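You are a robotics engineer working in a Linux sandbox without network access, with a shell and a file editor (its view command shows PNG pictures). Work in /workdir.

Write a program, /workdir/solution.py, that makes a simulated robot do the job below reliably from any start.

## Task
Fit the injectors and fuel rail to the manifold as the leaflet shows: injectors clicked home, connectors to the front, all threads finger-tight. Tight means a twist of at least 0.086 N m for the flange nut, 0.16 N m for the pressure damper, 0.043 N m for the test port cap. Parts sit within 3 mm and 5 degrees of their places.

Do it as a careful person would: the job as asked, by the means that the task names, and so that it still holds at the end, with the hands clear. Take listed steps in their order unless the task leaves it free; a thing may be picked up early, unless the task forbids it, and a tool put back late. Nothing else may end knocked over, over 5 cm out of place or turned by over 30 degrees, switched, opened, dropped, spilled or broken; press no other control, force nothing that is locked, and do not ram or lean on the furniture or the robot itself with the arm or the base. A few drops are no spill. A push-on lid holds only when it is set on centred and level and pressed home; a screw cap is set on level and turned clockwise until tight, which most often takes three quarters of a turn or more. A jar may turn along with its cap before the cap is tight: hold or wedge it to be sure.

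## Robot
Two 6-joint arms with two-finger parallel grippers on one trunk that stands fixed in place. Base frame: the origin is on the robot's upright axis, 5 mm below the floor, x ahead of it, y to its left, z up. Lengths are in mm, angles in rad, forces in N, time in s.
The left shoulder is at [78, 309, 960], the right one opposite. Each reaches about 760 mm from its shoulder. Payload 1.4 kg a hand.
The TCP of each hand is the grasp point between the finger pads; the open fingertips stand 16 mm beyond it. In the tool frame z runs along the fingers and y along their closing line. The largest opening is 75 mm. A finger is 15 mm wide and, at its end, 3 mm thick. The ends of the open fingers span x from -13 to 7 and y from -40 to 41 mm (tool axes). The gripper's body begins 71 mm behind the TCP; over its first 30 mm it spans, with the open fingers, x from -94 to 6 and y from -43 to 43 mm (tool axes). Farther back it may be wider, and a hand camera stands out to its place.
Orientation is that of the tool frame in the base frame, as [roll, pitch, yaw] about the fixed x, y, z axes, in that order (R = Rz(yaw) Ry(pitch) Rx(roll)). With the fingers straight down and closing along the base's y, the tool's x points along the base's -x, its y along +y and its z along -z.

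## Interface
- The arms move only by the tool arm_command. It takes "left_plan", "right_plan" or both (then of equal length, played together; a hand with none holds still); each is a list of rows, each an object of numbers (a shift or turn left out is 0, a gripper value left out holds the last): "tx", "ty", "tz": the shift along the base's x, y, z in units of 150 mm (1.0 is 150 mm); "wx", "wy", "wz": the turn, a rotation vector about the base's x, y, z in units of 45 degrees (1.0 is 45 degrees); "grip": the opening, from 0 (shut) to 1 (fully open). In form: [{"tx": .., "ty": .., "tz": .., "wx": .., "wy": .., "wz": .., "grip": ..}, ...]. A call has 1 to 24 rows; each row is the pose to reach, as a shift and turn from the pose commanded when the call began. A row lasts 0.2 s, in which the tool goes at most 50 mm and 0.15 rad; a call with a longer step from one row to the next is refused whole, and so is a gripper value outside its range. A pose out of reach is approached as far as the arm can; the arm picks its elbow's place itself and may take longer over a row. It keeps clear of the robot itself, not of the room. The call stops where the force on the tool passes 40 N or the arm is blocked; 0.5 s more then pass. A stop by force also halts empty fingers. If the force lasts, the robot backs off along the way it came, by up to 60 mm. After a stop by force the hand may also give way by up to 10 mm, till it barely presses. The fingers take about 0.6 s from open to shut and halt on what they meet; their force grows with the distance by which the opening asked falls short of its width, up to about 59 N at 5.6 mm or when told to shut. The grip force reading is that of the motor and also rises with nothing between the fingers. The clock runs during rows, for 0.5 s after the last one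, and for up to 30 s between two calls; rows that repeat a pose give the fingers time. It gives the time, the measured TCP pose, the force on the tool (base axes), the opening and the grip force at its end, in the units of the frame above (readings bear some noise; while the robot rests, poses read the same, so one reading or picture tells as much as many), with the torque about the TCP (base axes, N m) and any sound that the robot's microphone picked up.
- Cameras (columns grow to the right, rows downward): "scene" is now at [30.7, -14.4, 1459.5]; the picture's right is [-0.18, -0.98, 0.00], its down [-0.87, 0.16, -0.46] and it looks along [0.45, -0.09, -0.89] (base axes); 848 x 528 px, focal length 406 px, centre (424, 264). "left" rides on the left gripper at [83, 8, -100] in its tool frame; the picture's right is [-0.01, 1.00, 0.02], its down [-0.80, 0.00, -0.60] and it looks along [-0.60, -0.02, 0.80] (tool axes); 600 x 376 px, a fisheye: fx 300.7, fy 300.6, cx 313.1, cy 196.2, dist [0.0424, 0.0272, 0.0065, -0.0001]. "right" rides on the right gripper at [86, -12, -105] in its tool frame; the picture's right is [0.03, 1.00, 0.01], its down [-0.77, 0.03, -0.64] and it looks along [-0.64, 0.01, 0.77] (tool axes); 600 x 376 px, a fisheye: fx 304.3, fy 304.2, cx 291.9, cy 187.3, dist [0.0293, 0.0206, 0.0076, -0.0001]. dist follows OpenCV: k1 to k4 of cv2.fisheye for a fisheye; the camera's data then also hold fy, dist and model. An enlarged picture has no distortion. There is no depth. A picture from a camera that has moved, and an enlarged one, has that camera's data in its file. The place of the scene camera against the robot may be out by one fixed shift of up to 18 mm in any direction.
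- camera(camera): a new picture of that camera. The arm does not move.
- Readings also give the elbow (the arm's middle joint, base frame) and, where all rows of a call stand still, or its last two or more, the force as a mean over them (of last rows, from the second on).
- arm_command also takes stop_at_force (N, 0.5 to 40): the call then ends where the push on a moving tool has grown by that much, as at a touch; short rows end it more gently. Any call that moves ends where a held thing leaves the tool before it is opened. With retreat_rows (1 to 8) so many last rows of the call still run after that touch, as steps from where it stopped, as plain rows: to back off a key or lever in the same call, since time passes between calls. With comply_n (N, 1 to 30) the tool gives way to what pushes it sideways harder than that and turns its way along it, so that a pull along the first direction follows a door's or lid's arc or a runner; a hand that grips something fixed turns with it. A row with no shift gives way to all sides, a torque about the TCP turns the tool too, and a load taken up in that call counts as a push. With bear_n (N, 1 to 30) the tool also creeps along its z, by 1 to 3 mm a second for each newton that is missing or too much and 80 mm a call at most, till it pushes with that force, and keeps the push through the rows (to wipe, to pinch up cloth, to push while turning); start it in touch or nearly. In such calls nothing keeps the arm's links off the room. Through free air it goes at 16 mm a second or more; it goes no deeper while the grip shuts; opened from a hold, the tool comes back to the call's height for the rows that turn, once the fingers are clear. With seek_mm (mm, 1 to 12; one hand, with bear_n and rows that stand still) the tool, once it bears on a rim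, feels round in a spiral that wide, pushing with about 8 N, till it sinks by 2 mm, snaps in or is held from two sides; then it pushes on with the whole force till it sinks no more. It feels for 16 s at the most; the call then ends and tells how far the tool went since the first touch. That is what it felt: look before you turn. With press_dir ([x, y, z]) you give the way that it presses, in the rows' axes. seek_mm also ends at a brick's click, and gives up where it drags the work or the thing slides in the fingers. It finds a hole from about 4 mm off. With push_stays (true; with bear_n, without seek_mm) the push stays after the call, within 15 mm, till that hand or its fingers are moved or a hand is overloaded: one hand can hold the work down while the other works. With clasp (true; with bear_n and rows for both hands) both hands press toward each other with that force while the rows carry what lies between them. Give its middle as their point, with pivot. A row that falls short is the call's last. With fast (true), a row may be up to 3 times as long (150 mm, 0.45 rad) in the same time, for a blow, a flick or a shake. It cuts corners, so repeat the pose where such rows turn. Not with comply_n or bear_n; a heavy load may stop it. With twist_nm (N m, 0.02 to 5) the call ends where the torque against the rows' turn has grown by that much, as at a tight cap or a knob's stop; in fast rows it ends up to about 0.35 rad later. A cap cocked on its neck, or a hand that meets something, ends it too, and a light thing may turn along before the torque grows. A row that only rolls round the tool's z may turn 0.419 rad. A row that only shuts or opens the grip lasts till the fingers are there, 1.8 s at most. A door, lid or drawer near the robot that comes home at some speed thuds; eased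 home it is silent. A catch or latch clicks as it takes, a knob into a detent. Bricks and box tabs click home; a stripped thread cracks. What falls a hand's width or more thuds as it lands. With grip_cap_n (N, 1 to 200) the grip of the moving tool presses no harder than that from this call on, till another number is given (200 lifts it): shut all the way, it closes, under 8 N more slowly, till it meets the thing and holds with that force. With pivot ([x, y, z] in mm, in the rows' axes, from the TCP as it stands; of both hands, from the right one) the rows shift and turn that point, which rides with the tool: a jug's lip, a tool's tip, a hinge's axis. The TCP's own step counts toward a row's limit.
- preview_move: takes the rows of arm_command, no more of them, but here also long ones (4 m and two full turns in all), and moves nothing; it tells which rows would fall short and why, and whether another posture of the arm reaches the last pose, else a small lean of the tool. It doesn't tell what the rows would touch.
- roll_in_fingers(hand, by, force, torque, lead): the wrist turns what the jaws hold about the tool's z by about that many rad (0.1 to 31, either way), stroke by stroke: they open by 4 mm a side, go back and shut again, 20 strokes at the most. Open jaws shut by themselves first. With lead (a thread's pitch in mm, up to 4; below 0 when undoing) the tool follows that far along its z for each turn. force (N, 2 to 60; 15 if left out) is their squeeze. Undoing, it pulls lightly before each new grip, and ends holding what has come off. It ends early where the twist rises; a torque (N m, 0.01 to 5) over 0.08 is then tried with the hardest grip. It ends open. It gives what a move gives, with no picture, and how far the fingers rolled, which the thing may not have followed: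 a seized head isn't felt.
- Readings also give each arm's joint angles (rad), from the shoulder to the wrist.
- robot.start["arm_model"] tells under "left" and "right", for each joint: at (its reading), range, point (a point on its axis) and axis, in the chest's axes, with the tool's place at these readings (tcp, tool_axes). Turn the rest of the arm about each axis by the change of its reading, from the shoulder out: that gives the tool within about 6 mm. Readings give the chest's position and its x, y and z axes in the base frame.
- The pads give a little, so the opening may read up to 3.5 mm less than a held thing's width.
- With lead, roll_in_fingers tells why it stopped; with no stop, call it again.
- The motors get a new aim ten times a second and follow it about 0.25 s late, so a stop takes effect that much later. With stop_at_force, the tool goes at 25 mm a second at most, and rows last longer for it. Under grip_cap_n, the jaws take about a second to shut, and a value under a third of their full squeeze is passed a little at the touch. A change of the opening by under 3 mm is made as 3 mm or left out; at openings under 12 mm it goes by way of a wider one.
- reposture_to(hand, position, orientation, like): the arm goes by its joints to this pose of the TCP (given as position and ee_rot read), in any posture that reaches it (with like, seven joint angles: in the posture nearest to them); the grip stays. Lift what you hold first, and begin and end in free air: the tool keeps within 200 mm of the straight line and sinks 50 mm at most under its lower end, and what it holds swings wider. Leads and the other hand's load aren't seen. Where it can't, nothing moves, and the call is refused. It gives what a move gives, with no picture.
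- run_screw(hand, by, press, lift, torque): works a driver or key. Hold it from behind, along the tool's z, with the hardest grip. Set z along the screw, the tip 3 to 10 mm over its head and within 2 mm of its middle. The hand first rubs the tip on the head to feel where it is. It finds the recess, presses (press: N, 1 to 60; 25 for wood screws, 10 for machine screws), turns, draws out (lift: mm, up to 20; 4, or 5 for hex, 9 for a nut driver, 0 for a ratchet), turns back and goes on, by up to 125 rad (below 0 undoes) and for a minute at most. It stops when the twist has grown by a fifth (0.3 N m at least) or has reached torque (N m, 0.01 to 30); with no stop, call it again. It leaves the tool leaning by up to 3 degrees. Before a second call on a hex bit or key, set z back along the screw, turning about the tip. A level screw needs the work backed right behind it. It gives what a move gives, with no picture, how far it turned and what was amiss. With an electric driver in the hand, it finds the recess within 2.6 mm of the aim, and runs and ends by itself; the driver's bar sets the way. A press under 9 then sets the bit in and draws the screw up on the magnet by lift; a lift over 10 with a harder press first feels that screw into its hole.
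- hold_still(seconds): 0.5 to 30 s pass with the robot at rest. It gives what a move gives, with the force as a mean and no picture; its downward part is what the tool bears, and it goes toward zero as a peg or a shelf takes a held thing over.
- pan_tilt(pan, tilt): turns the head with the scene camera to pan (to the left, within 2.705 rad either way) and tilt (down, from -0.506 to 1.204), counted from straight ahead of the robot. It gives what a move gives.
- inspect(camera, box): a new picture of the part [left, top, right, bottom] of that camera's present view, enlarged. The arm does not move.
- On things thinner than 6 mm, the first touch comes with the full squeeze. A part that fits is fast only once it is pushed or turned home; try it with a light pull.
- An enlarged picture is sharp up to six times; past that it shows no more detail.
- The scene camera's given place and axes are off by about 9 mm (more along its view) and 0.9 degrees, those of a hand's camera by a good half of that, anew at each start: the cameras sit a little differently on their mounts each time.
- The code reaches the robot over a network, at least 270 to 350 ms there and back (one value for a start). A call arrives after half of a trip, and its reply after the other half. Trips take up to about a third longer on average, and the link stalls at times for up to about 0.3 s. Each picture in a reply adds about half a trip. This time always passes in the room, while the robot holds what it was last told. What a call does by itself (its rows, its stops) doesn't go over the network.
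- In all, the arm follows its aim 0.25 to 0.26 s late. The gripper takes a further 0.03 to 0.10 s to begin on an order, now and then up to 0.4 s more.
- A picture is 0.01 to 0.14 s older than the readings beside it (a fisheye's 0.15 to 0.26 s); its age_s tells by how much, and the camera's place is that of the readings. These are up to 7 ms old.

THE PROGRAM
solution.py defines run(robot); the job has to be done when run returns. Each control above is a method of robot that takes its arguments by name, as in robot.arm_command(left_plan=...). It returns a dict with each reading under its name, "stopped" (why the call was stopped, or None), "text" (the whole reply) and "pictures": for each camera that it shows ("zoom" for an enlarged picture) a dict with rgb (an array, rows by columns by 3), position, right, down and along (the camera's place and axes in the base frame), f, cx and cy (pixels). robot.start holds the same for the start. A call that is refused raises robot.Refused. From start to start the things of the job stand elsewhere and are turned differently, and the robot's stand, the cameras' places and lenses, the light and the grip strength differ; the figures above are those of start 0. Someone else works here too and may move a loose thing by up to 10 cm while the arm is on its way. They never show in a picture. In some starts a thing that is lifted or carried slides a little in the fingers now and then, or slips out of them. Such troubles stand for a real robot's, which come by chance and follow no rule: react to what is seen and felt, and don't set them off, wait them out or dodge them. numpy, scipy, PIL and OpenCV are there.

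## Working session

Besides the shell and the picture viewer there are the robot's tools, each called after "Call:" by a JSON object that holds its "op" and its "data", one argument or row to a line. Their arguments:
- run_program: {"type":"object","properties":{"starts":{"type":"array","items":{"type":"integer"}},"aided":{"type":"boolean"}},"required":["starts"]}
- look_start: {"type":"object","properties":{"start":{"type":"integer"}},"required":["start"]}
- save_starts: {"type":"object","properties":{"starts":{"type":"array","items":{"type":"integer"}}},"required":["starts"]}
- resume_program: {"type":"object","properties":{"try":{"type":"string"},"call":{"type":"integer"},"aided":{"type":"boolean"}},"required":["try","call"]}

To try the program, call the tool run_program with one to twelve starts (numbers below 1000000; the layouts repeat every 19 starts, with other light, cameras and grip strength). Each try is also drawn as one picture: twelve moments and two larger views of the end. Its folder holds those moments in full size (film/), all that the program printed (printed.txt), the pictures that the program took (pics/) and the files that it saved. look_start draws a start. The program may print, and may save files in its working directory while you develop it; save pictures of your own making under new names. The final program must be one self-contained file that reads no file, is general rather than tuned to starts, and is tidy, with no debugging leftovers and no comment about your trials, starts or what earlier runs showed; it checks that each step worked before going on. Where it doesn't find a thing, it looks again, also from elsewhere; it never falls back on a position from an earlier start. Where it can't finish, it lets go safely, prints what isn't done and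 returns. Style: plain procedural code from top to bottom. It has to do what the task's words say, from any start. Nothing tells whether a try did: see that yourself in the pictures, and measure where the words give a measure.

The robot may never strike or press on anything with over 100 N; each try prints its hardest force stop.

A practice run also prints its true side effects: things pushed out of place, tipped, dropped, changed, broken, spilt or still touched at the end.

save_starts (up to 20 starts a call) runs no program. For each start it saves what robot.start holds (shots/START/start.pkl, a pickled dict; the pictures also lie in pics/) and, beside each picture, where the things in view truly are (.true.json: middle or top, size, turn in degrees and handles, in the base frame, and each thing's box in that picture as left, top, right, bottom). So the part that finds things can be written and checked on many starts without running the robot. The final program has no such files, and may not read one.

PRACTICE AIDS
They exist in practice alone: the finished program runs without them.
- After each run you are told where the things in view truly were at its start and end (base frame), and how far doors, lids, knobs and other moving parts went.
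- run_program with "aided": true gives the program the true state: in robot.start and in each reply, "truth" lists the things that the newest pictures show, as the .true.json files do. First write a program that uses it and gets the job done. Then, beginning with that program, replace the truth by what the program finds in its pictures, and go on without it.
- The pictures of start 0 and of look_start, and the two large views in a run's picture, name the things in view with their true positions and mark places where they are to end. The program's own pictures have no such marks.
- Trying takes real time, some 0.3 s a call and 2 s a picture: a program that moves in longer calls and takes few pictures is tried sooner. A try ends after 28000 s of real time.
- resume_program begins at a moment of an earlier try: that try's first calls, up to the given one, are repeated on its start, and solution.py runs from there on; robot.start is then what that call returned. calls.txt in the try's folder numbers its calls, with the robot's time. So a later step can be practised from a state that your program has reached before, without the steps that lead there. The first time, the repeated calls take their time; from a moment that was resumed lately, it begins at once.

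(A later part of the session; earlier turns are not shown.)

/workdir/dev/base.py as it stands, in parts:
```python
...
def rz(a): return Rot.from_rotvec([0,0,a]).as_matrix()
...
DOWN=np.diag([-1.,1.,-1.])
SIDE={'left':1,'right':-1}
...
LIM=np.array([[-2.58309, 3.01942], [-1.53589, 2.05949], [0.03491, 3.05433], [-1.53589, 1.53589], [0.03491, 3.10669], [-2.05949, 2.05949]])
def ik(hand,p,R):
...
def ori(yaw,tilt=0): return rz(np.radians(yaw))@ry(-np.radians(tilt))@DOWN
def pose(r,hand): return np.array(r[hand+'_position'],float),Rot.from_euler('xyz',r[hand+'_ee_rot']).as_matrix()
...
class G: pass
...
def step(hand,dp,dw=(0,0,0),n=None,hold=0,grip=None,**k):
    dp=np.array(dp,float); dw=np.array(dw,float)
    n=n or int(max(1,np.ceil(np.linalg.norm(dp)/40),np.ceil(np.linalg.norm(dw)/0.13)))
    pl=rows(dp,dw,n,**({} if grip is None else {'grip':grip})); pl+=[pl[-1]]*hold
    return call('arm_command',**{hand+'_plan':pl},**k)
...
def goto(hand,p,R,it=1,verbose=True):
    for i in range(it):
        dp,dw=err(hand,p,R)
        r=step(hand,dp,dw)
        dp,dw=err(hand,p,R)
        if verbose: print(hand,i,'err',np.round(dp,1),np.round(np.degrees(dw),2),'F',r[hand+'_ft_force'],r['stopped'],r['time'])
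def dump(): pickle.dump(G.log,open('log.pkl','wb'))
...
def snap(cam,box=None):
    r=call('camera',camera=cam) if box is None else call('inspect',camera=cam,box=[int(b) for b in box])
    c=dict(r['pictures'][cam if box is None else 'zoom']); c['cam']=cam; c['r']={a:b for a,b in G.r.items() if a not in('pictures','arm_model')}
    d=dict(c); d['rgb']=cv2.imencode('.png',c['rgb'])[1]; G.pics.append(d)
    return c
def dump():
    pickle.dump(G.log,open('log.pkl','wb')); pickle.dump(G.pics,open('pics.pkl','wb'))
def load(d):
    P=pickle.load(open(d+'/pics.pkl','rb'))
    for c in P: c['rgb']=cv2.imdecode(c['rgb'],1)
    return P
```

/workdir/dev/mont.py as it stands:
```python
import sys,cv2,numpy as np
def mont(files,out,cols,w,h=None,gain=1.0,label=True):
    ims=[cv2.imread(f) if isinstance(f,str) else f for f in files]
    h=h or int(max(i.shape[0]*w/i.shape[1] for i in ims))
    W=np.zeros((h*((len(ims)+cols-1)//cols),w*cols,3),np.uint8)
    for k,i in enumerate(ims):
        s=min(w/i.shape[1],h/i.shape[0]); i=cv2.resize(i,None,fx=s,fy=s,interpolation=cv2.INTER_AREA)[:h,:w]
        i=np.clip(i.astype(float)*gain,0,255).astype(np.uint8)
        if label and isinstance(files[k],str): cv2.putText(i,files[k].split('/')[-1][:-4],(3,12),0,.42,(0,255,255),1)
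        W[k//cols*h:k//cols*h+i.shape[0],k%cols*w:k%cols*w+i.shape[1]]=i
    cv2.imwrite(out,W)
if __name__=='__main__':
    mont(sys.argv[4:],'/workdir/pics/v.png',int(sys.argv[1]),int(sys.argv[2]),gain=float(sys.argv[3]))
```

View /workdir/pics/v.png

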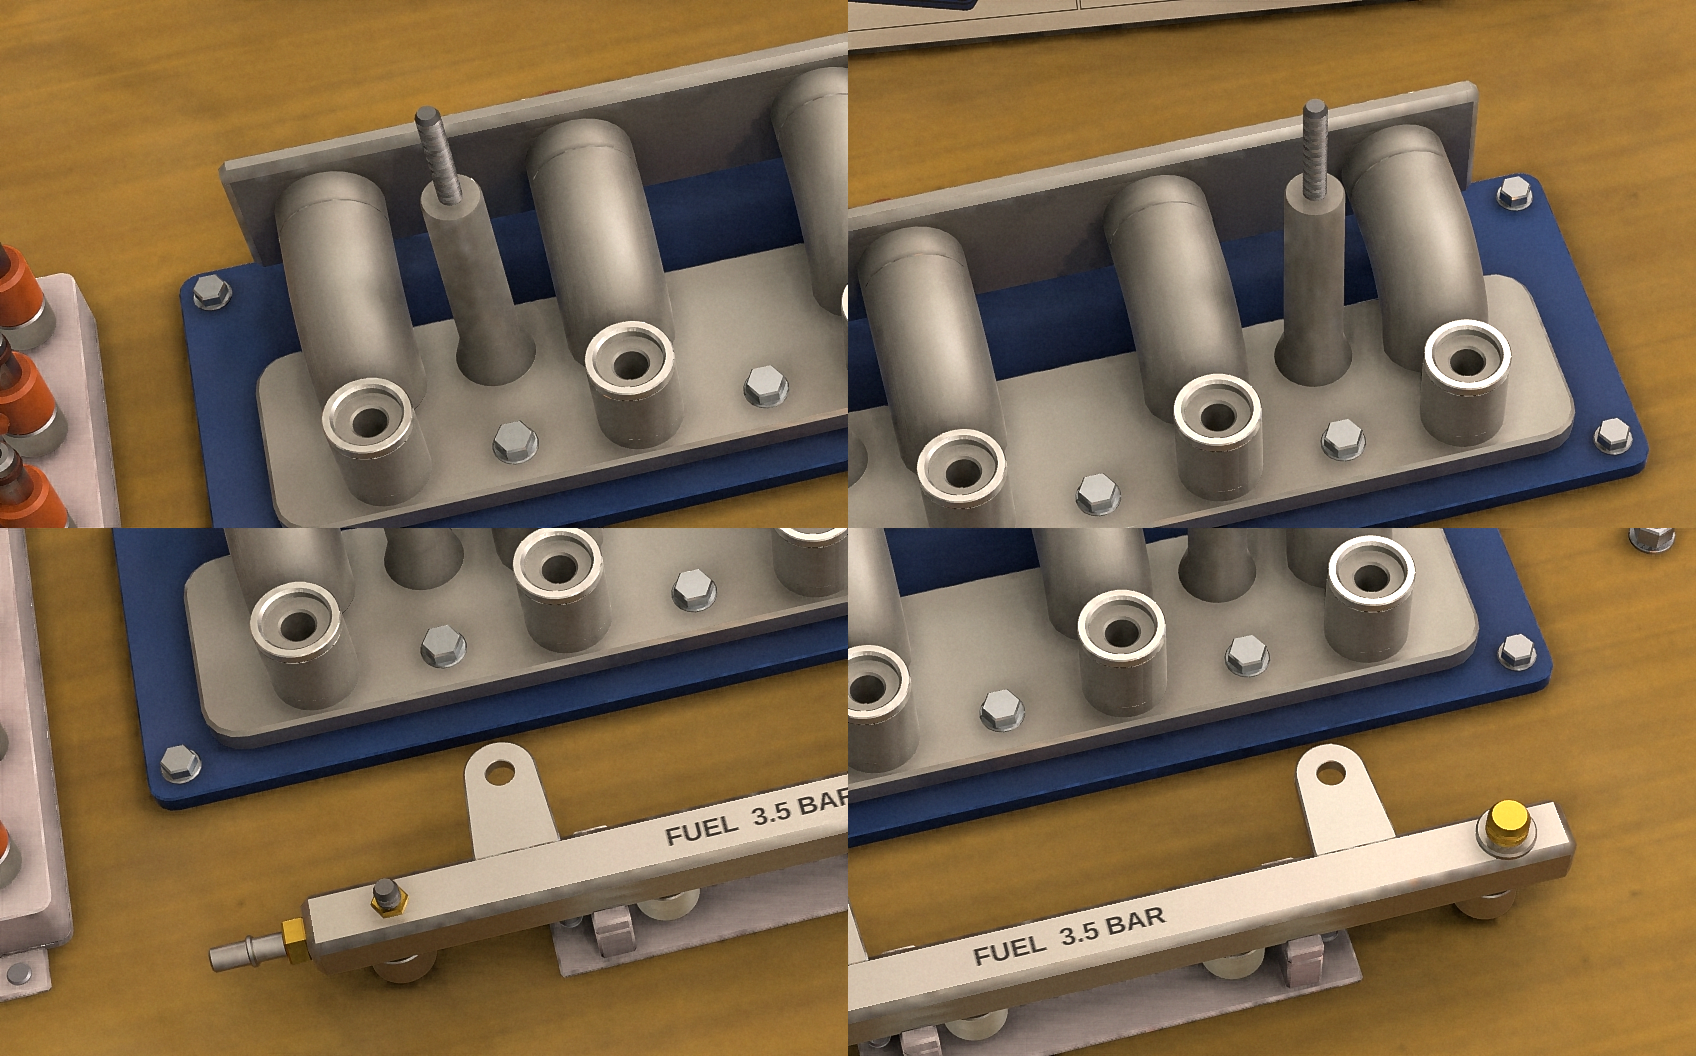

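View /workdir/pics/w.png

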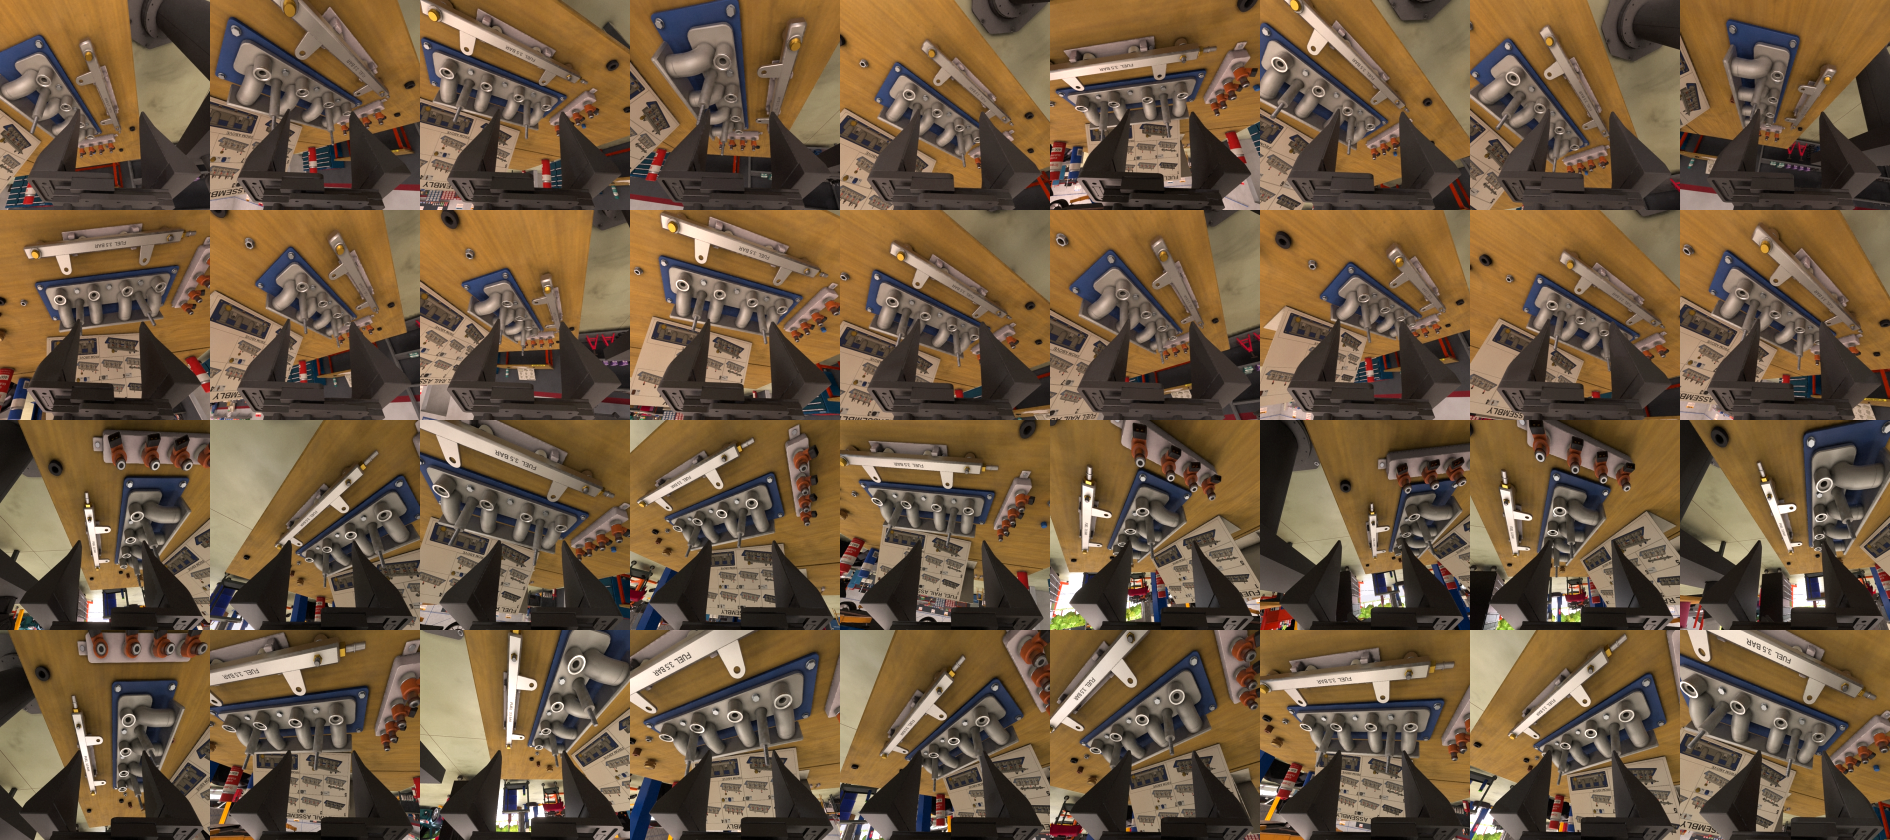

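```bash
cd /workdir; cat > dev/m1.py <<'EOF'
exec(open('dev/base.py').read())
np.set_printoptions(precision=1,suppress=True)
P=load('runs/005_start0')
A=rz(np.radians(4)); O=np.array([432,-40,745.])
def ray(c,u,v): 
    d=c['along']+c['right']*(u-c['cx'])/c['f']+c['down']*(v-c['cy'])/c['f']; return A.T@(c['position']-O),A.T@d
def at(u,v,z):
    i=2+(u>=848)+2*(v>=528); o,d=ray(P[i],u%848,v%528); return o+d*(z-o[2])/d[2]
def vert(b,t,zb):
    B=at(*b,zb); zs=np.arange(0,200,.5); e=[np.linalg.norm((at(*t,z)-B)[:2]) for z in zs]; return B,zs[np.argmin(e)],min(e)
print('plate corner bolts',[at(*p,14) for p in((209,290),(1516,189),(1614,432),(178,762))])
print('plate edges top',[at(*p,7) for p in((181,300),(146,780),(400,746),(1400,710),(1550,655),(1535,185),(230,268),(1490,175))])
print('plate front bottom',[at(*p,0) for p in((400,756),(1400,720))])
print('flange top',[at(*p,18) for p in((258,390),(200,700),(400,700),(1400,655),(1572,400),(440,318),(1270,318))])
print('flange bolts',[at(*p,25) for p in((514,438),(766,383),(1344,435))])
print('boss',vert((388,468),(367,416),18),vert((640,412),(629,358),18),vert((1463,408),(1467,353),18))
print('post',vert((496,352),(452,197),18),vert((496,352),(427,115),18),vert((1313,357),(1315,193),18),vert((1313,357),(1316,107),18))
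print('bosses',[at(*p,52) for p in((367,416),(629,358),(1217,409),(1467,353))], np.linalg.norm(at(322,420,52)-at(412,412,52)))
print('back',vert((258,264),(225,168),7),vert((1466,188),(1476,88),7))
print('rail holes',[at(*p,40) for p in((500,772),(1331,772))],'corners',[at(*p,40) for p in((306,898),(313,932),(1553,801),(1566,838))])
print('ports',at(387,887,52),at(1510,816,52))
EOF
python3 dev/m1.py
```

```text
plate corner bolts [array([167. , 168.9,  14. ]), array([ 171.2, -193.3,   14. ]), array([  57.3, -193.7,   14. ]), array([ 53.7, 168.9,  14. ])]
plate edges top [array([170.8, 180.3,   7. ]), array([ 53.9, 181.3,   7. ]), array([45.6, 96.8,  7. ]), array([  47.2, -147.8,    7. ]), array([  56.1, -206.1,    7. ]), array([ 177. , -203.3,    7. ]), array([180.5, 161.6,   7. ]), array([ 185.9, -188.4,    7. ])]
plate front bottom [array([46. , 97.9,  0. ]), array([  47.5, -148.6,   -0. ])]
flange top [array([117.2, 157. ,  18. ]), array([ 73.3, 158. ,  18. ]), array([56.4, 93.1, 18. ]), array([  62.3, -151.5,   18. ]), array([  71.5, -182.3,   18. ]), array([131.3,  91.6,  18. ]), array([133.2, -88.8,  18. ])]
flange bolts [array([70.9, 75.1, 25. ]), array([ 71.2, -11.9,  25. ]), array([ 72.5, -99.2,  25. ])]
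boss (array([ 74.5, 118.7,  18. ]), np.float64(50.0), np.float64(0.592441454794925)) (array([75.2, 31.8, 18. ]), np.float64(50.0), np.float64(0.2755297894299704)) (array([  77.8, -144.2,   18. ]), np.float64(49.0), np.float64(0.941253166414075))
post (array([112.2,  75.2,  18. ]), np.float64(102.5), np.float64(0.6016964064128903)) (array([112.2,  75.2,  18. ]), np.float64(142.0), np.float64(1.3378043347022524)) (array([112.5, -99.1,  18. ]), np.float64(104.0), np.float64(1.0133544878290546)) (array([112.5, -99.1,  18. ]), np.float64(143.5), np.float64(1.4986891910012543))
bosses [array([ 72.9, 119. ,  52. ]), array([73.8, 32.2, 52. ]), array([ 74.9, -55. ,  52. ]), array([  76.1, -142.5,   52. ])] 29.079635743869673
back (array([179.7, 151.7,   7. ]), np.float64(59.5), np.float64(1.6521218768693782)) (array([ 182.1, -177.8,    7. ]), np.float64(59.5), np.float64(0.3748996084402648))
rail holes [array([ 7.2, 65.4, 40. ]), array([   8.7, -109.3,   40. ])] corners [array([-22.1, 132.3,  40. ]), array([-34.4, 132. ,  40. ]), array([ -20.3, -176.2,   40. ]), array([ -34.8, -175.7,   40. ])]
ports [-31.3 106.3  52. ] [ -29. -157.   52.]
```

```bash
cd /workdir; cat > dev/geo.py <<'EOF'
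import numpy as np, cv2
from scipy.spatial import ConvexHull
from scipy.spatial.transform import Rotation as Rot

def unit(v):
    v = np.asarray(v, float)
    return v / (np.linalg.norm(v, axis=-1, keepdims=True) + 1e-12)

def frame(p=(0, 0, 0), R=np.eye(3)):
    T = np.eye(4); T[:3, :3] = R; T[:3, 3] = p
    return T

def apply(T, P): return np.asarray(P, float) @ T[:3, :3].T + T[:3, 3]
inv = np.linalg.inv

def twist(x, pivot):
    R = Rot.from_rotvec(x[3:]).as_matrix()
    return frame(pivot + x[:3] - R @ pivot, R)

def hull(points):
    points = np.reshape(points, (-1, 3))
    planes = ConvexHull(points, qhull_options='QJ').equations
    planes = planes[np.unique(np.round(planes[:, :3], 2) + 0.0, axis=0, return_index=True)[1]]
    mid = (points.min(0) + points.max(0)) / 2
    return planes, mid, np.linalg.norm(points - mid, axis=1).max()

SOLIDS=True
def loft(rings, seen=True):
    rings = np.array(rings, float)
    r = np.concatenate([rings[:1] * 0 + rings[0].mean(0), rings, rings[:1] * 0 + rings[-1].mean(0)])
    nxt = np.roll(r, -1, 1)
    face = unit(np.cross(nxt[1:] - r[:-1], r[1:] - nxt[:-1]))
    around = np.stack([r[1:-1], nxt[1:-1], face[:-1], face[1:]], 2)
    along = np.stack([r[1:-2], r[2:-1], np.roll(face, 1, 1)[1:-1], face[1:-1]], 2)
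    edges = np.concatenate([around.reshape(-1, 4, 3), along.reshape(-1, 4, 3)])
    few = rings[:, ::max(1, rings.shape[1] // 12)]
    solids = [hull(few[k:k + 2]) for k in range(len(rings) - 1) if SOLIDS and np.linalg.norm(rings[k + 1].mean(0) - rings[k].mean(0)) > 1.2]
    return {'edges': edges if seen else edges[:0], 'solids': solids}

def lathe(profile, x=0, y=0, n=36, turn=0, seen=True):
    a = turn + np.arange(n) * 2 * np.pi / n
    return loft([np.c_[x + r * np.cos(a), y + r * np.sin(a), z + 0 * a] for r, z in profile], seen)

def slab(x0, x1, y0, y1, levels, corner=0.0, seen=True):
    rings = []
    for inset, z in levels:
        ring = []
        for k, (x, y) in enumerate([(x1 - corner, y1 - corner), (x0 + corner, y1 - corner), (x0 + corner, y0 + corner), (x1 - corner, y0 + corner)]):
            steps = np.linspace(0, 1, 6) if corner else [0.5]
            radius = corner - inset if corner else -inset * 2 ** 0.5
            ring += [(x + radius * np.cos((k + s) * np.pi / 2), y + radius * np.sin((k + s) * np.pi / 2), z) for s in steps]
        rings.append(ring)
    return loft(rings, seen)

def join(*shapes):
    return {'edges': np.concatenate([s['edges'] for s in shapes]), 'solids': sum([s['solids'] for s in shapes], [])}

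def moved(shape, T):
    edges = shape['edges'] @ T[:3, :3].T
    edges[:, :2] += T[:3, 3]
    back = inv(T)
    return {'edges': edges, 'solids': [(planes @ back, apply(T, mid), size) for planes, mid, size in shape['solids']]}

def hidden(P, eye, solids, slack=0.8):
    way = eye - P
    length = np.linalg.norm(way, axis=1)
    way = way / length[:, None]
    out = np.zeros(len(P), bool)
    for planes, mid, size in solids:
        to = mid - P
        along = (to * way).sum(1)
        i = np.flatnonzero(~out & ((to ** 2).sum(1) - along ** 2 < size ** 2) & (along > -size))
        if len(i):
            height = P[i] @ planes[:, :3].T + planes[:, 3] + 0.25
            rate = way[i] @ planes[:, :3].T
            t = -height / np.where(abs(rate) < 1e-9, 1e-9, rate)
            enter = np.maximum(np.where(rate <= -1e-9, t, -1e9).max(1), slack)
            leave = np.minimum(np.where(rate > -1e-9, t, 1e9).min(1), length[i])
            out[i] = enter < leave
    return out

def project(pic, P):
    x, y, z = apply(inv(pic['T']), np.atleast_2d(P)).T
    if 'dist' in pic:
        r = np.hypot(x, y) + 1e-9
        t = np.arctan2(r, z)
        s = t * (1 + sum(k * t ** (2 * i + 2) for i, k in enumerate(pic['dist']))) / r
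    else:
        s = 1 / np.maximum(z, 1e-3)
    return np.c_[pic['cx'] + pic['f'] * s * x, pic['cy'] + pic.get('fy', pic['f']) * s * y]

def rays(pic, uv):
    x, y = ((np.atleast_2d(uv) - [pic['cx'], pic['cy']]) / [pic['f'], pic.get('fy', pic['f'])]).T
    z = np.ones_like(x)
    if 'dist' in pic:
        t = r = np.hypot(x, y) + 1e-9
        for _ in range(10):
            t = r / (1 + sum(k * t ** (2 * i + 2) for i, k in enumerate(pic['dist'])))
        z = r / np.tan(t)
    return unit(np.c_[x, y, z]) @ pic['T'][:3, :3].T

def inside(pic, uv, margin=2):
    return np.all((uv > margin) & (uv < np.array(pic['rgb'].shape[1::-1]) - 1 - margin), axis=1)

def outline(shape, pic, blockers=(), spacing=4.0):
    """Points and tangents on the edges of a shape that a picture shows."""
    a, b, n1, n2 = shape['edges'].transpose(1, 0, 2)
    eye = pic['T'][:3, 3]
    view = unit(eye - (a + b) / 2)
    f1, f2 = (n1 * view).sum(1), (n2 * view).sum(1)
    shown = (f1 * f2 < 0) | (((n1 * n2).sum(1) < 0.87) & (np.maximum(f1, f2) > 0))
    i = np.flatnonzero(shown)
    angle = np.linalg.norm(unit(a[i] - eye) - unit(b[i] - eye), axis=1) * pic['f']
    ends = np.cumsum(angle)
    marks = np.arange(spacing / 2, ends[-1] if len(i) else 0, spacing)
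    k = np.searchsorted(ends, marks)
    share, i = 1 - (ends[k] - marks) / angle[k], i[k]
    P = a[i] + share[:, None] * (b[i] - a[i])
    keep = np.flatnonzero(inside(pic, project(pic, P), 4) & ((P - eye) @ pic['T'][:3, 2] > 5))
    keep = keep[~hidden(P[keep], eye, shape['solids'] + list(blockers))]
    return P[keep], unit(b - a)[i[keep]], i[keep], share[keep]

def tones(pic):
    if 'tones' not in pic:
        pic['tones'] = cv2.GaussianBlur(np.log(pic['rgb'].astype(np.float32) + 20), (0, 0), 0.8)
    return pic['tones']

def lookup(image, uv):
    uv = uv.astype(np.float32)
    return cv2.remap(image, uv[..., 0], uv[..., 1], cv2.INTER_LINEAR, borderMode=cv2.BORDER_REPLICATE)

def linearise(pic, P, tangent, pivot):
    """Pixels, edge normals and the pixels' rates of change with a shift and a turn about pivot."""
    uv = project(pic, P)
    D = np.stack([(project(pic, P + 0.01 * e) - uv) / 0.01 for e in np.eye(3)], 2)
    t = unit(np.einsum('nij,nj->ni', D, tangent))
    return uv, np.c_[-t[:, 1], t[:, 0]], np.concatenate([D, np.cross((P - pivot)[:, None], D)], 2)

def edge_peaks(pic, uv, normal, reach):
    """Offsets and strengths of the image's edges across each model edge."""
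    d = np.arange(-reach - 2, reach + 3)
    side = np.c_[normal[:, 1], -normal[:, 0]]
    strips = [lookup(tones(pic), uv[:, None] + d[:, None] * normal[:, None] + s * side[:, None]) for s in (-1.5, 0, 1.5)]
    mean = sum(strips) / 3
    across = np.linalg.norm(mean[:, 2:] - mean[:, :-2], axis=2) / 2
    along = np.linalg.norm(strips[2] - strips[0], axis=2)[:, 2:-2] / 3
    lo, mid, hi = across[:, :-2], across[:, 1:-1], across[:, 2:]
    peak = (mid > lo) & (mid >= hi)
    offset = d[2:-2] + peak * (hi - lo) / (2 * np.maximum(2 * mid - lo - hi, 1e-6))
    return offset, peak * mid ** 2 / (mid ** 2 + 0.04 ** 2 + 6 * along ** 2)

def match(offset, strength, guess, width):
    w = strength * np.exp(-0.5 * ((offset - guess[:, None]) / width) ** 2)
    total = w.sum(1)
    return (w * offset).sum(1) / (total + 1e-9), total / (total + 0.25), w.max(1)

def refine(shape, T, pics, prior, pivot, blockers=(), widths=(3, 2, 1.3, 0.9), x=None):
    """Fits the pose of a shape to the edges in pictures. prior is the root of the covariance of its shift and turn about pivot."""
    x = np.zeros(prior.shape[1]) if x is None else x
    for width in widths:
        placed = moved(shape, twist(prior @ x, pivot) @ T)
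        J, offset, strength = [], [], []
        for pic in pics:
            P, tangent = outline(placed, pic, blockers)[:2]
            if len(P):
                uv, normal, rate = linearise(pic, P, tangent, pivot + (prior @ x)[:3])
                o, s = edge_peaks(pic, uv, normal, int(3 * width + 1))
                J.append(np.einsum('ni,nij->nj', normal, rate) @ prior); offset.append(o); strength.append(s)
        if not J:
            return T, 0.0, 0
        J, offset, strength = map(np.concatenate, (J, offset, strength))
        dx = 0 * x
        for _ in range(8):
            aim, w, best = match(offset, strength, J @ dx, width)
            w = w / (3 * width) ** 2
            dx = np.linalg.solve(J.T @ (J * w[:, None]) + np.eye(len(x)), J.T @ (w * aim) - x)
        x = x + dx
    return twist(prior @ x, pivot) @ T, best.mean(), len(best)

def edge_maps(pic, shrink):
    """Edge strength in eight directions, in the picture made smaller by shrink."""
    key = ('maps', shrink)
    if key not in pic:
        small = cv2.GaussianBlur(cv2.resize(tones(pic), None, fx=1 / shrink, fy=1 / shrink, interpolation=cv2.INTER_AREA), (0, 0), 0.5)
        gx, gy = cv2.Sobel(small, -1, 1, 0) / 8, cv2.Sobel(small, -1, 0, 1) / 8
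        xx, yy, xy = (gx * gx).sum(2), (gy * gy).sum(2), (gx * gy).sum(2)
        maps = []
        for a in np.arange(8) * np.pi / 8:
            across = xx * np.cos(a) ** 2 + yy * np.sin(a) ** 2 + xy * np.sin(2 * a)
            m = across / (across + 0.05 ** 2 + 6 * (xx + yy - across))
            maps.append(cv2.GaussianBlur(m, (0, 0), 0.8) - 0.6 * cv2.GaussianBlur(m, (0, 0), 4))
        pic[key] = np.array(maps, np.float32)
    return pic[key]

def search(shape, T, pics, prior, pivot, blockers=(), tries=3):
    """As refine, from a rough guess: samples poses, narrows them down from coarse to fine, refines the best few."""
    rng = np.random.default_rng(0)
    placed, views, spread = moved(shape, T), [], 0
    for pic in pics:
        P, tangent = outline(placed, pic, blockers)[:2]
        if len(P) > 5:
            few = rng.permutation(len(P))[:400]
            uv, normal, rate = linearise(pic, P[few], tangent[few], pivot)
            views.append((pic, uv, np.round(np.arctan2(normal[:, 1], normal[:, 0]) * 8 / np.pi).astype(int) % 8, rate @ prior))
    if not views:
        return T, 0.0, 0
    A = np.concatenate([v[3].reshape(-1, prior.shape[1]) for v in views])
    power, axes = np.linalg.eigh(2 * A.T @ A / len(A))
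    pixels = np.sqrt(np.maximum(power, 1e-9))
    X = rng.normal(size=(4000, len(pixels)))
    for shrink in [s for s in (8, 4, 4, 2, 2, 1, 1) if s <= max(1, pixels.max() / 3)]:
        score = -0.004 * (X ** 2).sum(1)
        for pic, uv, turn, rate in views:
            maps = edge_maps(pic, shrink)
            at = ((uv + 0.5).astype(np.float32) + (X @ rate.reshape(-1, X.shape[1]).T).astype(np.float32).reshape(len(X), -1, 2)) / shrink
            score += maps[turn, np.clip(at[..., 1].astype(int), 0, maps.shape[1] - 1), np.clip(at[..., 0].astype(int), 0, maps.shape[2] - 1)].mean(1) / len(views)
        X, kept = X[np.argsort(-score)[:400]], []
        while len(X) and len(kept) < 25:
            kept.append(X[0])
            X = X[np.linalg.norm((X - X[0]) @ axes * pixels, axis=1) > 1.2 * shrink]
        kept = np.array(kept)
        X = np.r_[kept, kept[(rng.random(2000) ** 2 * len(kept)).astype(int)] + (rng.normal(size=(2000, len(pixels))) * np.minimum(0.7 * shrink / pixels, 0.5)) @ axes.T]
    starts = [kept[0]]
    for x in kept:
        if len(starts) < tries and np.linalg.norm((np.array(starts) - x) @ axes * pixels, axis=1).min() > 4:
            starts.append(x)
    return max([refine(shape, T, pics, prior, pivot, blockers, x=x) for x in starts], key=lambda fit: fit[1])

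def loose(mm, degrees):
    return np.diag(np.r_[np.ones(3) * mm, np.ones(3) * np.radians(degrees)])
EOF
cat > dev/util.py <<'EOF'
import sys,pickle,time; sys.path.insert(0,'/workdir/dev')
from base import fk,ik,rz,ry,rx,ori,DOWN,SIDE,LIM,pose,joints,load
import geo
from geo import *
from mont import mont
np.set_printoptions(precision=2,suppress=True,linewidth=200)
def camT(c):
    R=np.c_[c['right'],c['down'],c['along']]; u,_,v=np.linalg.svd(R); return frame(c['position'],u@v)
def draw(pic,shape,blockers=(),scale=1,gain=1.3,col=(0,255,0),im=None,spacing=3):
    if im is None: im=cv2.resize(np.clip(pic['rgb'][:,:,::-1]*gain,0,255).astype(np.uint8),None,fx=scale,fy=scale,interpolation=cv2.INTER_CUBIC)
    P=outline(shape,pic,blockers,spacing/scale)[0]
    for u,v in (project(pic,P)+.5)*scale-.5: im[int(round(v)),int(round(u))]=col
    return im
def diff(A,B,pivot=None):
    D=A@inv(B); pivot=B[:3,3] if pivot is None else pivot
    return np.r_[apply(D,pivot)-pivot,np.degrees(Rot.from_matrix(D[:3,:3]).as_rotvec())]
EOF
cat > dev/model.py <<'EOF'
from util import *
PM=dict(px0=-29,px1=107,py=193,ph=7,pc=10,pb=1,fx0=-17,fx1=58,fy=170,fh=18,fc=14,fb=1.2,pitch=87,br=14.5,bh=50,bi=12,bb=.6,
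 cbx0=-19,cbx1=95,cby=181,wr=7.5,wh=1.5,hr=5.8,hh=7,fbx=-3,sx=37.5,sy=87,pr=9.5,pr0=13,ph0=30,pt=103,sr=4,st=143,sc=1,kx0=105,kx1=112,ky=165,kh=60,kb=1.5,rx=28,rr=17,rz=40,rR=26,rz0=18)
def manifold(p):
    g=type('P',(),p)
    parts=[slab(g.px0,g.px1,-g.py,g.py,[(0,0),(0,g.ph-g.pb),(g.pb,g.ph)],g.pc),slab(g.fx0,g.fx1,-g.fy,g.fy,[(0,g.ph),(0,g.fh-g.fb),(g.fb,g.fh)],g.fc)]
    for k in (-1.5,-.5,.5,1.5):
        parts.append(lathe([(g.br,g.fh),(g.br,g.bh),(g.bi,g.bh)],0,k*g.pitch))
        a=np.arange(24)*np.pi/12
        rings=[]
        for t in np.linspace(0,np.pi/2,6):
            r=g.rR-g.rr*np.cos(a); rings.append(np.c_[g.rx+g.rR-r*np.cos(t),k*g.pitch+g.rr*np.sin(a),g.rz-g.rR+r*np.sin(t)])
        rings.append(rings[-1]*[0,1,1]+[g.kx0,0,0])
        parts.append(loft(rings,seen=False))
    for x,y,z in [(x,y,g.ph) for x in (g.cbx0,g.cbx1) for y in (-g.cby,g.cby)]+[(g.fbx,k*g.pitch,g.fh) for k in (-1,0,1)]:
        parts+=[lathe([(g.wr,z),(g.wr,z+g.wh)],x,y,24),lathe([(g.hr,z+g.wh),(g.hr,z+g.hh)],x,y,6,turn=np.pi/2)]
    for s in (-1,1):
        parts+=[lathe([(g.pr0,g.fh),(g.pr,g.ph0),(g.pr,g.pt)],g.sx,s*g.sy),lathe([(g.sr,g.pt),(g.sr,g.st-g.sc),(g.sr-g.sc,g.st)],g.sx,s*g.sy,24)]
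    parts.append(slab(g.kx0,g.kx1,-g.ky,g.ky,[(0,g.ph),(0,g.kh)]))
    return join(*parts)
EOF
cat > dev/m2.py <<'EOF'
from model import *
P=load('runs/005_start0')
for c in P: c['T']=camT(c)
M=frame(np.array([432,-40,745.])+rz(np.radians(4))@[74.4,-12,0],rz(np.radians(4.7)))
t=time.time(); S=manifold(PM); print(time.time()-t,len(S['edges']),len(S['solids']))
T,q,n=search(S,M,[P[1]],loose([4,4,3],[.5,.5,1]),M[:3,3]); print(diff(T,M),q,n,time.time()-t)
ims=[draw(P[i],moved(S,T)) for i in (2,3)]
for i in (12,8+2*9,8+2*20,8+2*28):
    t=time.time(); T,q,n=search(S,M,[P[i]],loose(8,2.5),P[i]['T'][:3,3]); print(diff(T,M,P[i]['T'][:3,3]),q,n,time.time()-t)
    ims.append(draw(P[i],moved(S,T),scale=2)[:748,:1200])
mont(ims[:2]+ims[2:5:2],'pics/v.png',2,900,560)
EOF
python3 dev/m2.py
```

```text
0.01153707504272461 2202 51
[-1.34  0.16  2.82 -0.67  0.3  -0.64] 0.5193956066756484 2192 0.2823817729949951
[ 6.93 19.59  1.52  1.4  -3.32  0.48] 0.5232182848696609 1309 0.19606876373291016
[ 7.03 13.74  0.02  0.86 -3.62  0.6 ] 0.530228434507833 1358 0.21230363845825195
[12.99 15.69  2.57  0.95  0.68 -1.75] 0.4742944578754938 1386 0.22614526748657227
[17.86 13.41  3.45  1.17  0.89 -1.63] 0.481310947771765 1290 0.2134101390838623
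```

View /workdir/pics/v.png

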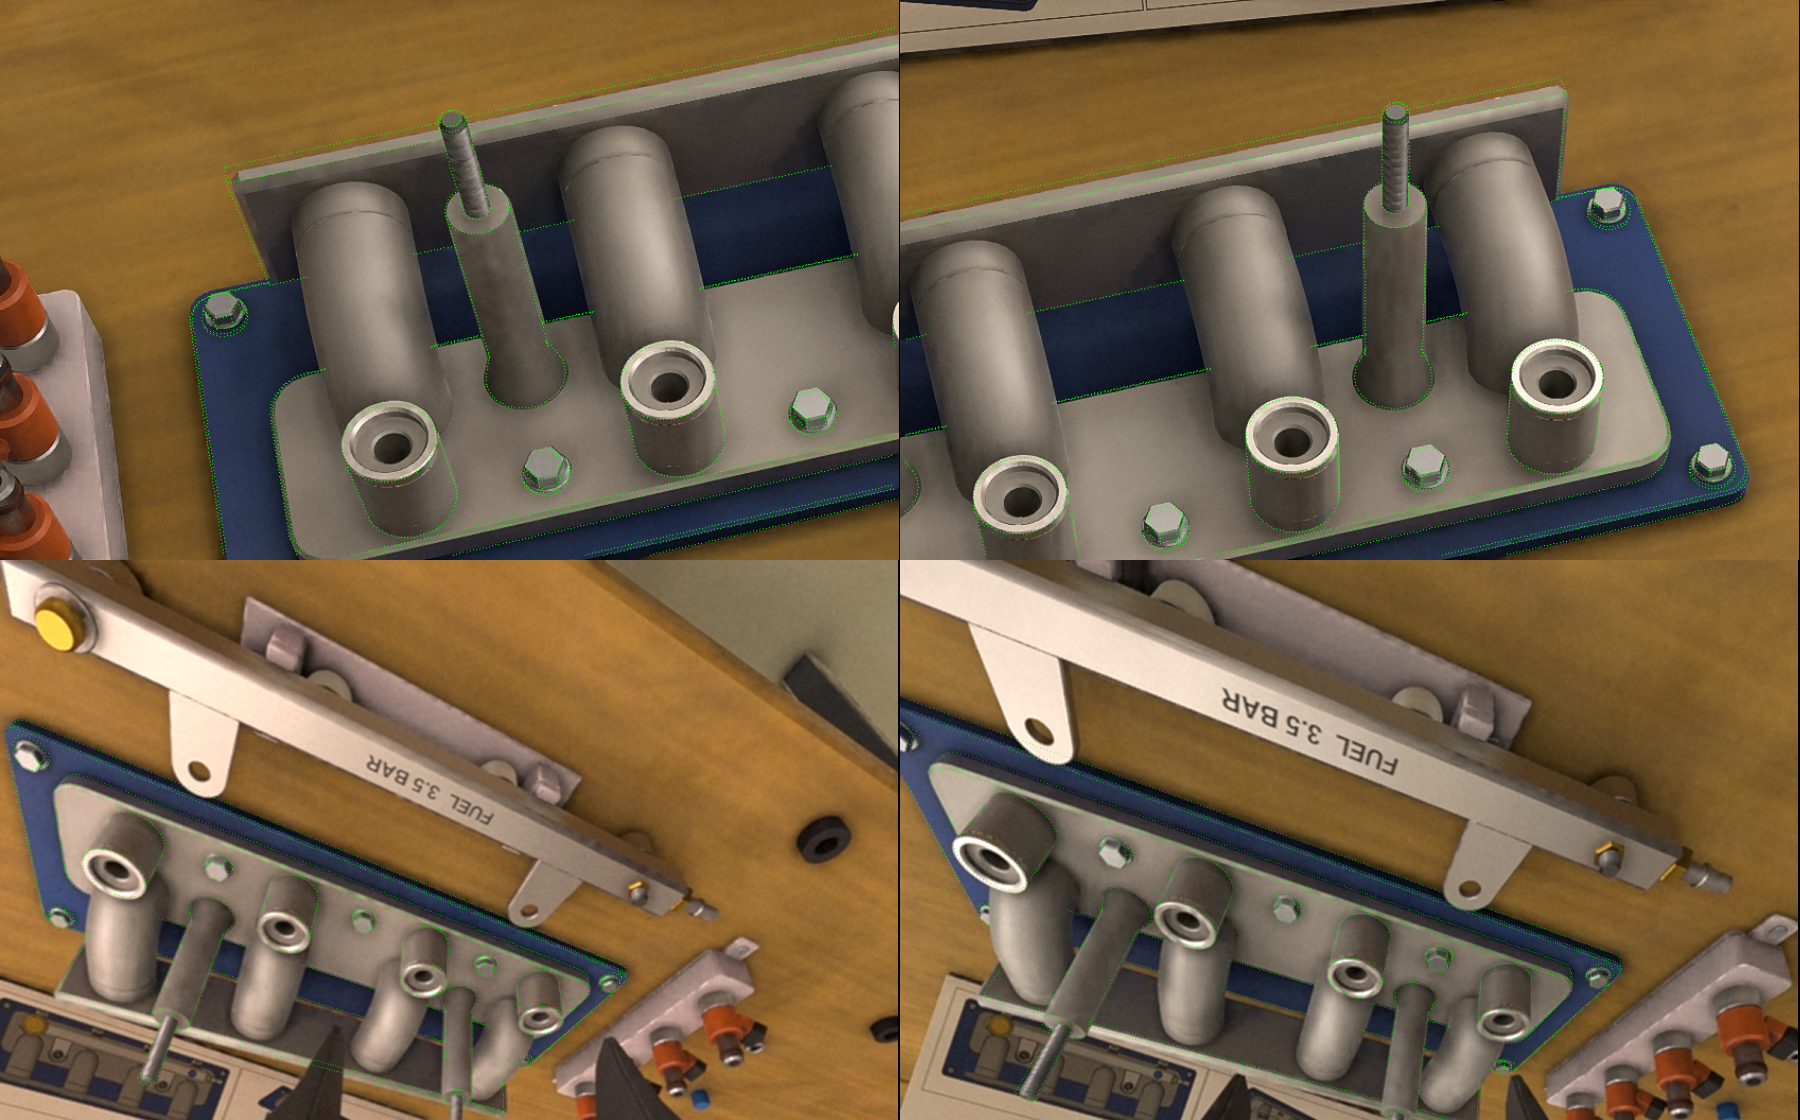

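```bash
cd /workdir; cat > dev/ba.py <<'EOF'
from util import *
def bundle(build,p,free,views,widths,blockers=lambda v:(),prior=3.0,verbose=True):
    """views: list of dict(T=body pose in the pictures' world, pics=[...]); each has a free pose with prior v['prior'] about v['pivot']"""
    p=dict(p); p0=dict(p)
    for width in widths:
        geo.SOLIDS=True; S=build(p); geo.SOLIDS=False
        dE=[(build({**p,k:p[k]+1e-3})['edges'][:,:2]-S['edges'][:,:2])/1e-3 for k in free]; geo.SOLIDS=True
        dE=np.array(dE); data=[]
        for v in views:
            placed=moved(S,v['T']); Js=[];Jp=[];O=[];St=[]
            for pic in v['pics']:
                P,t,i,sh=outline(placed,pic,blockers(v))
                if not len(P): continue
                uv,n,rate=linearise(pic,P,t,v['pivot']); o,s=edge_peaks(pic,uv,n,int(3*width+1))
                J=np.einsum('ni,nij->nj',n,rate)
                dP=(dE[:,i,0]*(1-sh)[:,None]+dE[:,i,1]*sh[:,None])@v['T'][:3,:3].T
                Js.append(J@v['prior']); Jp.append(np.einsum('nj,knj->nk',J[:,:3],dP)); O.append(o); St.append(s)
            data.append([np.concatenate(a) for a in (Js,Jp,O,St)] if Js else None)
        dp=np.zeros(len(free)); dx=[np.zeros(v['prior'].shape[1]) for v in views]
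        for it in range(8):
            H=np.eye(len(free))/prior**2; b=-np.array([p[k]-p0[k] for k in free])/prior**2; keep=[]; q=[]
            for d,x in zip(data,dx):
                if d is None: keep.append(None); q.append(0); continue
                Js,Jp,O,St=d
                aim,w,best=match(O,St,Js@x+Jp@dp,width); w=w/(3*width)**2; q.append(best.mean())
                A=np.linalg.inv(Js.T@(Js*w[:,None])+np.eye(len(x))); B=Js.T@(Jp*w[:,None]); g=Js.T@(w*aim)
                H+=Jp.T@(Jp*w[:,None])-B.T@A@B; b+=Jp.T@(w*aim)-B.T@A@g; keep.append((A,B,g))
            dp=np.linalg.solve(H,b); dx=[x if k is None else k[0]@(k[2]-k[1]@dp) for k,x in zip(keep,dx)]
        for k,d in zip(free,dp): p[k]+=d
        for v,x,qq in zip(views,dx,q):
            D=twist(v['prior']@x,v['pivot']); v['T']=D@v['T']; v['q']=qq
        if verbose: print('width',width,'q',round(np.mean(q),3),round(np.min(q),3),'step',np.abs(dp).max().round(2))
    sd=np.sqrt(np.diag(np.linalg.inv(H)))
    if verbose: print('dict('+', '.join(f'{k}={p[k]:.2f}' for k in p)+')'); print('loose:',{k:round(float(s),2) for k,s in zip(free,sd) if s>.15})
    return p
EOF
cat > dev/m3.py <<'EOF'
from model import *
from ba import *
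import model
src=open('dev/model.py').read().replace("[(0,g.ph),(0,g.kh)]","[(0,g.kz),(0,g.kh-g.kb),(g.kb,g.kh)]"); open('dev/model.py','w').write(src); exec(src)
PM.update(kx0=97,kx1=104,kz=16,kh=66)
S=manifold(PM); views=[]
for run,o in (('005_start0',[432,-40,745.]),('005_start3',[378,51,734.])):
    P=load('runs/'+run)
    for c in P: c['T']=camT(c)
    M=frame(np.array(o)+rz(np.radians(4))@[74.4,-12,0],rz(np.radians(4)))
    T,q,n=search(S,M,[P[1]],loose(8,1),M[:3,3]+[0,0,20]); print(q)
    views.append(dict(T=T,pics=P[1:6],pivot=M[:3,3],prior=loose(10,2),run=run,M=M))
    for i in range(7,len(P),2):
        T,q,n=search(S,M,[P[i+1]],loose(10,2.5),P[i]['T'][:3,3])
        print(f'{q:.2f}',end=' ')
        if q>.4: views.append(dict(T=T,pics=P[i:i+2],pivot=P[i]['T'][:3,3],prior=loose(10,2),run=run,M=M))
free=[k for k in PM if k not in('pitch','rx','rr','rz','rR','rz0')]
p=bundle(manifold,PM,free,views,[4,3,3,2,2,1.5,1.5,1,1,1])
for v in views:
    for c in v['pics']:
        for k in list(c):
            if k=='tones' or k[0]=='maps': del c[k]
pickle.dump((p,views),open('dev/ba1.pkl','wb'))
EOF
time python3 dev/m3.py
```

```text
0.4998283189887494
0.40 0.45 0.51 0.40 0.40 0.49 0.49 0.45 0.47 0.52 0.41 0.44 0.50 0.47 0.38 0.44 0.46 0.44 0.44 0.49 0.49 0.48 0.51 0.44 0.42 0.46 0.45 0.46 0.49 0.47 0.48 0.45 0.45 0.49 0.46 0.50 0.5309929660430847
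0.42 0.46 0.41 0.46 0.50 0.43 0.44 0.48 0.45 0.46 0.50 0.43 0.44 0.48 0.47 0.42 0.44 0.45 0.45 0.46 0.41 0.47 0.41 0.47 0.46 0.48 0.45 0.49 0.39 0.40 0.49 0.40 0.47 0.42 0.42 0.45 width 4 q 0.737 0.641 step 6.42
width 3 q 0.722 0.632 step 1.94
width 3 q 0.725 0.633 step 1.91
width 2 q 0.698 0.601 step 1.5
width 2 q 0.7 0.603 step 0.24
width 1.5 q 0.67 0.567 step 1.53
width 1.5 q 0.67 0.566 step 0.53
width 1 q 0.611 0.502 step 0.55
width 1 q 0.613 0.497 step 0.14
width 1 q 0.613 0.491 step 0.05
dict(px0=-31.13, px1=105.67, py=192.37, ph=0.13, pc=8.55, pb=0.06, fx0=-18.23, fx1=56.32, fy=169.79, fh=8.78, fc=13.96, fb=-0.09, pitch=87.00, br=14.67, bh=42.27, bi=12.00, bb=0.60, cbx0=-18.73, cbx1=94.42, cby=180.65, wr=6.62, wh=0.29, hr=6.24, hh=6.07, fbx=-1.72, sx=37.51, sy=86.98, pr=10.09, pr0=13.58, ph0=27.81, pt=94.21, sr=0.01, st=133.92, sc=-2.68, kx0=89.93, kx1=99.80, ky=159.18, kh=61.63, kb=0.02, rx=28.00, rr=17.00, rz=40.00, rR=26.00, rz0=18.00, kz=15.60)
loose: {'pc': 0.19, 'fc': 0.16, 'bi': 3.0, 'bb': 3.0, 'ph0': 0.8, 'st': 0.16, 'kz': 0.16}
real	0m35.366s
user	0m53.379s
sys	0m1.566s
```

```bash
cd /workdir; cat > dev/e3.py <<'EOF'
def aim(h,P,w):
    c=G.cam[h]; p,R=pose(G.r,h); c=dict(c); c['position']=p+R@c['o']
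    for k in ('right','down','along'): c[k]=R@c['t'+k]
    u,v=project(c,P)[0]; u=np.clip(u,w/2,600-w/2); v=np.clip(v,w/2,376-w/2)
    return snap(h,[u-w/2,v-w/2,u+w/2,v+w/2])
def run(robot):
    G.robot=robot; G.r=robot.start; t0=time.time(); G.cam={}
    for h in SIDE:
        c=dict(robot.start['pictures'][h]); p,R=pose(G.r,h); c['o']=R.T@(c['position']-p)
        for k in ('right','down','along'): c['t'+k]=R.T@c[k]
        G.cam[h]=c
    tr=robot.start['truth']
    rail=[t for t in tr if t['name']=='fuel rail'][0]
    A=rz(np.radians(rail['yaw']+90)); O=np.array(rail['centre'],float); O[2]=rail['foot_top_z'][0]-5; O=O+A@[74.4,-12,0]
    rng=np.random.default_rng(1)
    home={'left':([250,480,1020],ori(0)),'right':([250,-480,1020],ori(0))}
    for h in home: goto(h,*home[h],verbose=False)
    if rail['centre'][0]==398:
        goto('left',[300,170,960],ori(-90,45),verbose=False)
        for yaw,g in ((0,1),(0,0),(90,0),(90,1),(90,.3),(-50,.3)):
            goto('right',[300,-40,990],ori(yaw),verbose=False); step('right',[0,0,0],grip=g,hold=2)
            snap('left'); aim('left',np.array([300,-40,1030.]),260); aim('left',np.array([300,-40,995.]),110)
        goto('right',[300,-200,1000],ori(0),verbose=False)
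        for h in home: goto(h,*home[h],verbose=False)
    for h in SIDE:
        for g in (0,.25,.5,1):
            step(h,[0,0,0],grip=g,hold=2); p,R=pose(G.r,h); snap(h); aim(h,p,110+130*g)
    boxes=[([-35,-195,0],[110,195,70]),([20,-100,0],[55,100,145]),([-110,-175,0],[-60,190,55]),([-70,230,0],[130,290,82]),([220,-300,0],[450,300,280])]
    for t in tr:
        if t['name']!='fuel rail':
            c=A.T@(np.array(t['centre'])-O); boxes.append((c-[25,25,40],c+[25,25,t['size'][2]/2]))
    H=np.array([[x,y,z] for x,z,w in ((-13,16,42),(7,16,42),(6,-71,75),(-94,-71,75),(-50,-25,55),(5,-25,55),(105,-85,30),(70,-80,30)) for y in(-w,0,w)])
    targets=[([0,130.5,42],3),([0,-130.5,42],3),([37.5,87,120],2),([37.5,-87,120],2),([-20,180,10],2),([-20,-180,10],2),([-88,-140,35],3),([-88,150,35],3),([-70,87,30],2),([-70,-87,30],2),([-88,0,20],2),([0,260,45],2)]
    for t in tr:
        c=A.T@(np.array(t['centre'])-O)
        if t['name']!='fuel rail' and abs(c[1])<370 and c[0]<60 and (t['name']!='orange injector' or t['tilt'] or c[0]<-20): targets.append((c,4))
    for h in ('right','left'):
      s=SIDE[h]
      for P,num in targets:
        if (P[1]>=0)!=(s>0): continue
        P=O+A@P; n=0; els=[(8,22),(40,65),(15,35),(25,50)]
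        for it in range(30000):
            R=A@ori(-s*rng.uniform(-50,120),rng.uniform(-10,45))
            d=R@np.array([rng.uniform(-.6,-.2),rng.uniform(-.4,.4),.88]); d/=np.linalg.norm(d)
            el=np.degrees(-np.arcsin(d[2]))
            if not els[n][0]<el<els[n][1]+it/1000: continue
            p=P-d*rng.uniform(140,170+it/100)-R@[83,0,-100]; q=ik(h,p,R)
            if q is None or q[2]<0.6 or np.any(q<LIM[:,0]+.1) or np.any(q>LIM[:,1]-.1): continue
            X=(p+H@R.T-O)@A
            if X[:,2].min()<28 or any(np.any(np.all((X>np.array(a)-25)&(X<np.array(b)+25),1)) for a,b in boxes): continue
            dm=R.T@(O+A@[30,0,30]-p-R@[83,0,-100]); dm/=np.linalg.norm(dm)
            if dm@[-.45,0,.89]<np.cos(.75): continue
            up=np.array([p[0],p[1],max(p[2],O[2]+200)])
            while ik(h,up,R) is None and up[2]>p[2]: up[2]-=10
            if up[2]<O[2]+185: continue
            goto(h,up,R,verbose=False); goto(h,p,R,verbose=False)
            snap(h); aim(h,P,130); G.pics[-1]['target']=A.T@(P-O)
            goto(h,up,R,verbose=False)
            n+=1
            if n==num: break
      goto(h,*home[h],verbose=False)
    print('real',time.time()-t0)
    dump()
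EOF
cat dev/base.py dev/e3.py > solution.py
```

```text
(no output)
```

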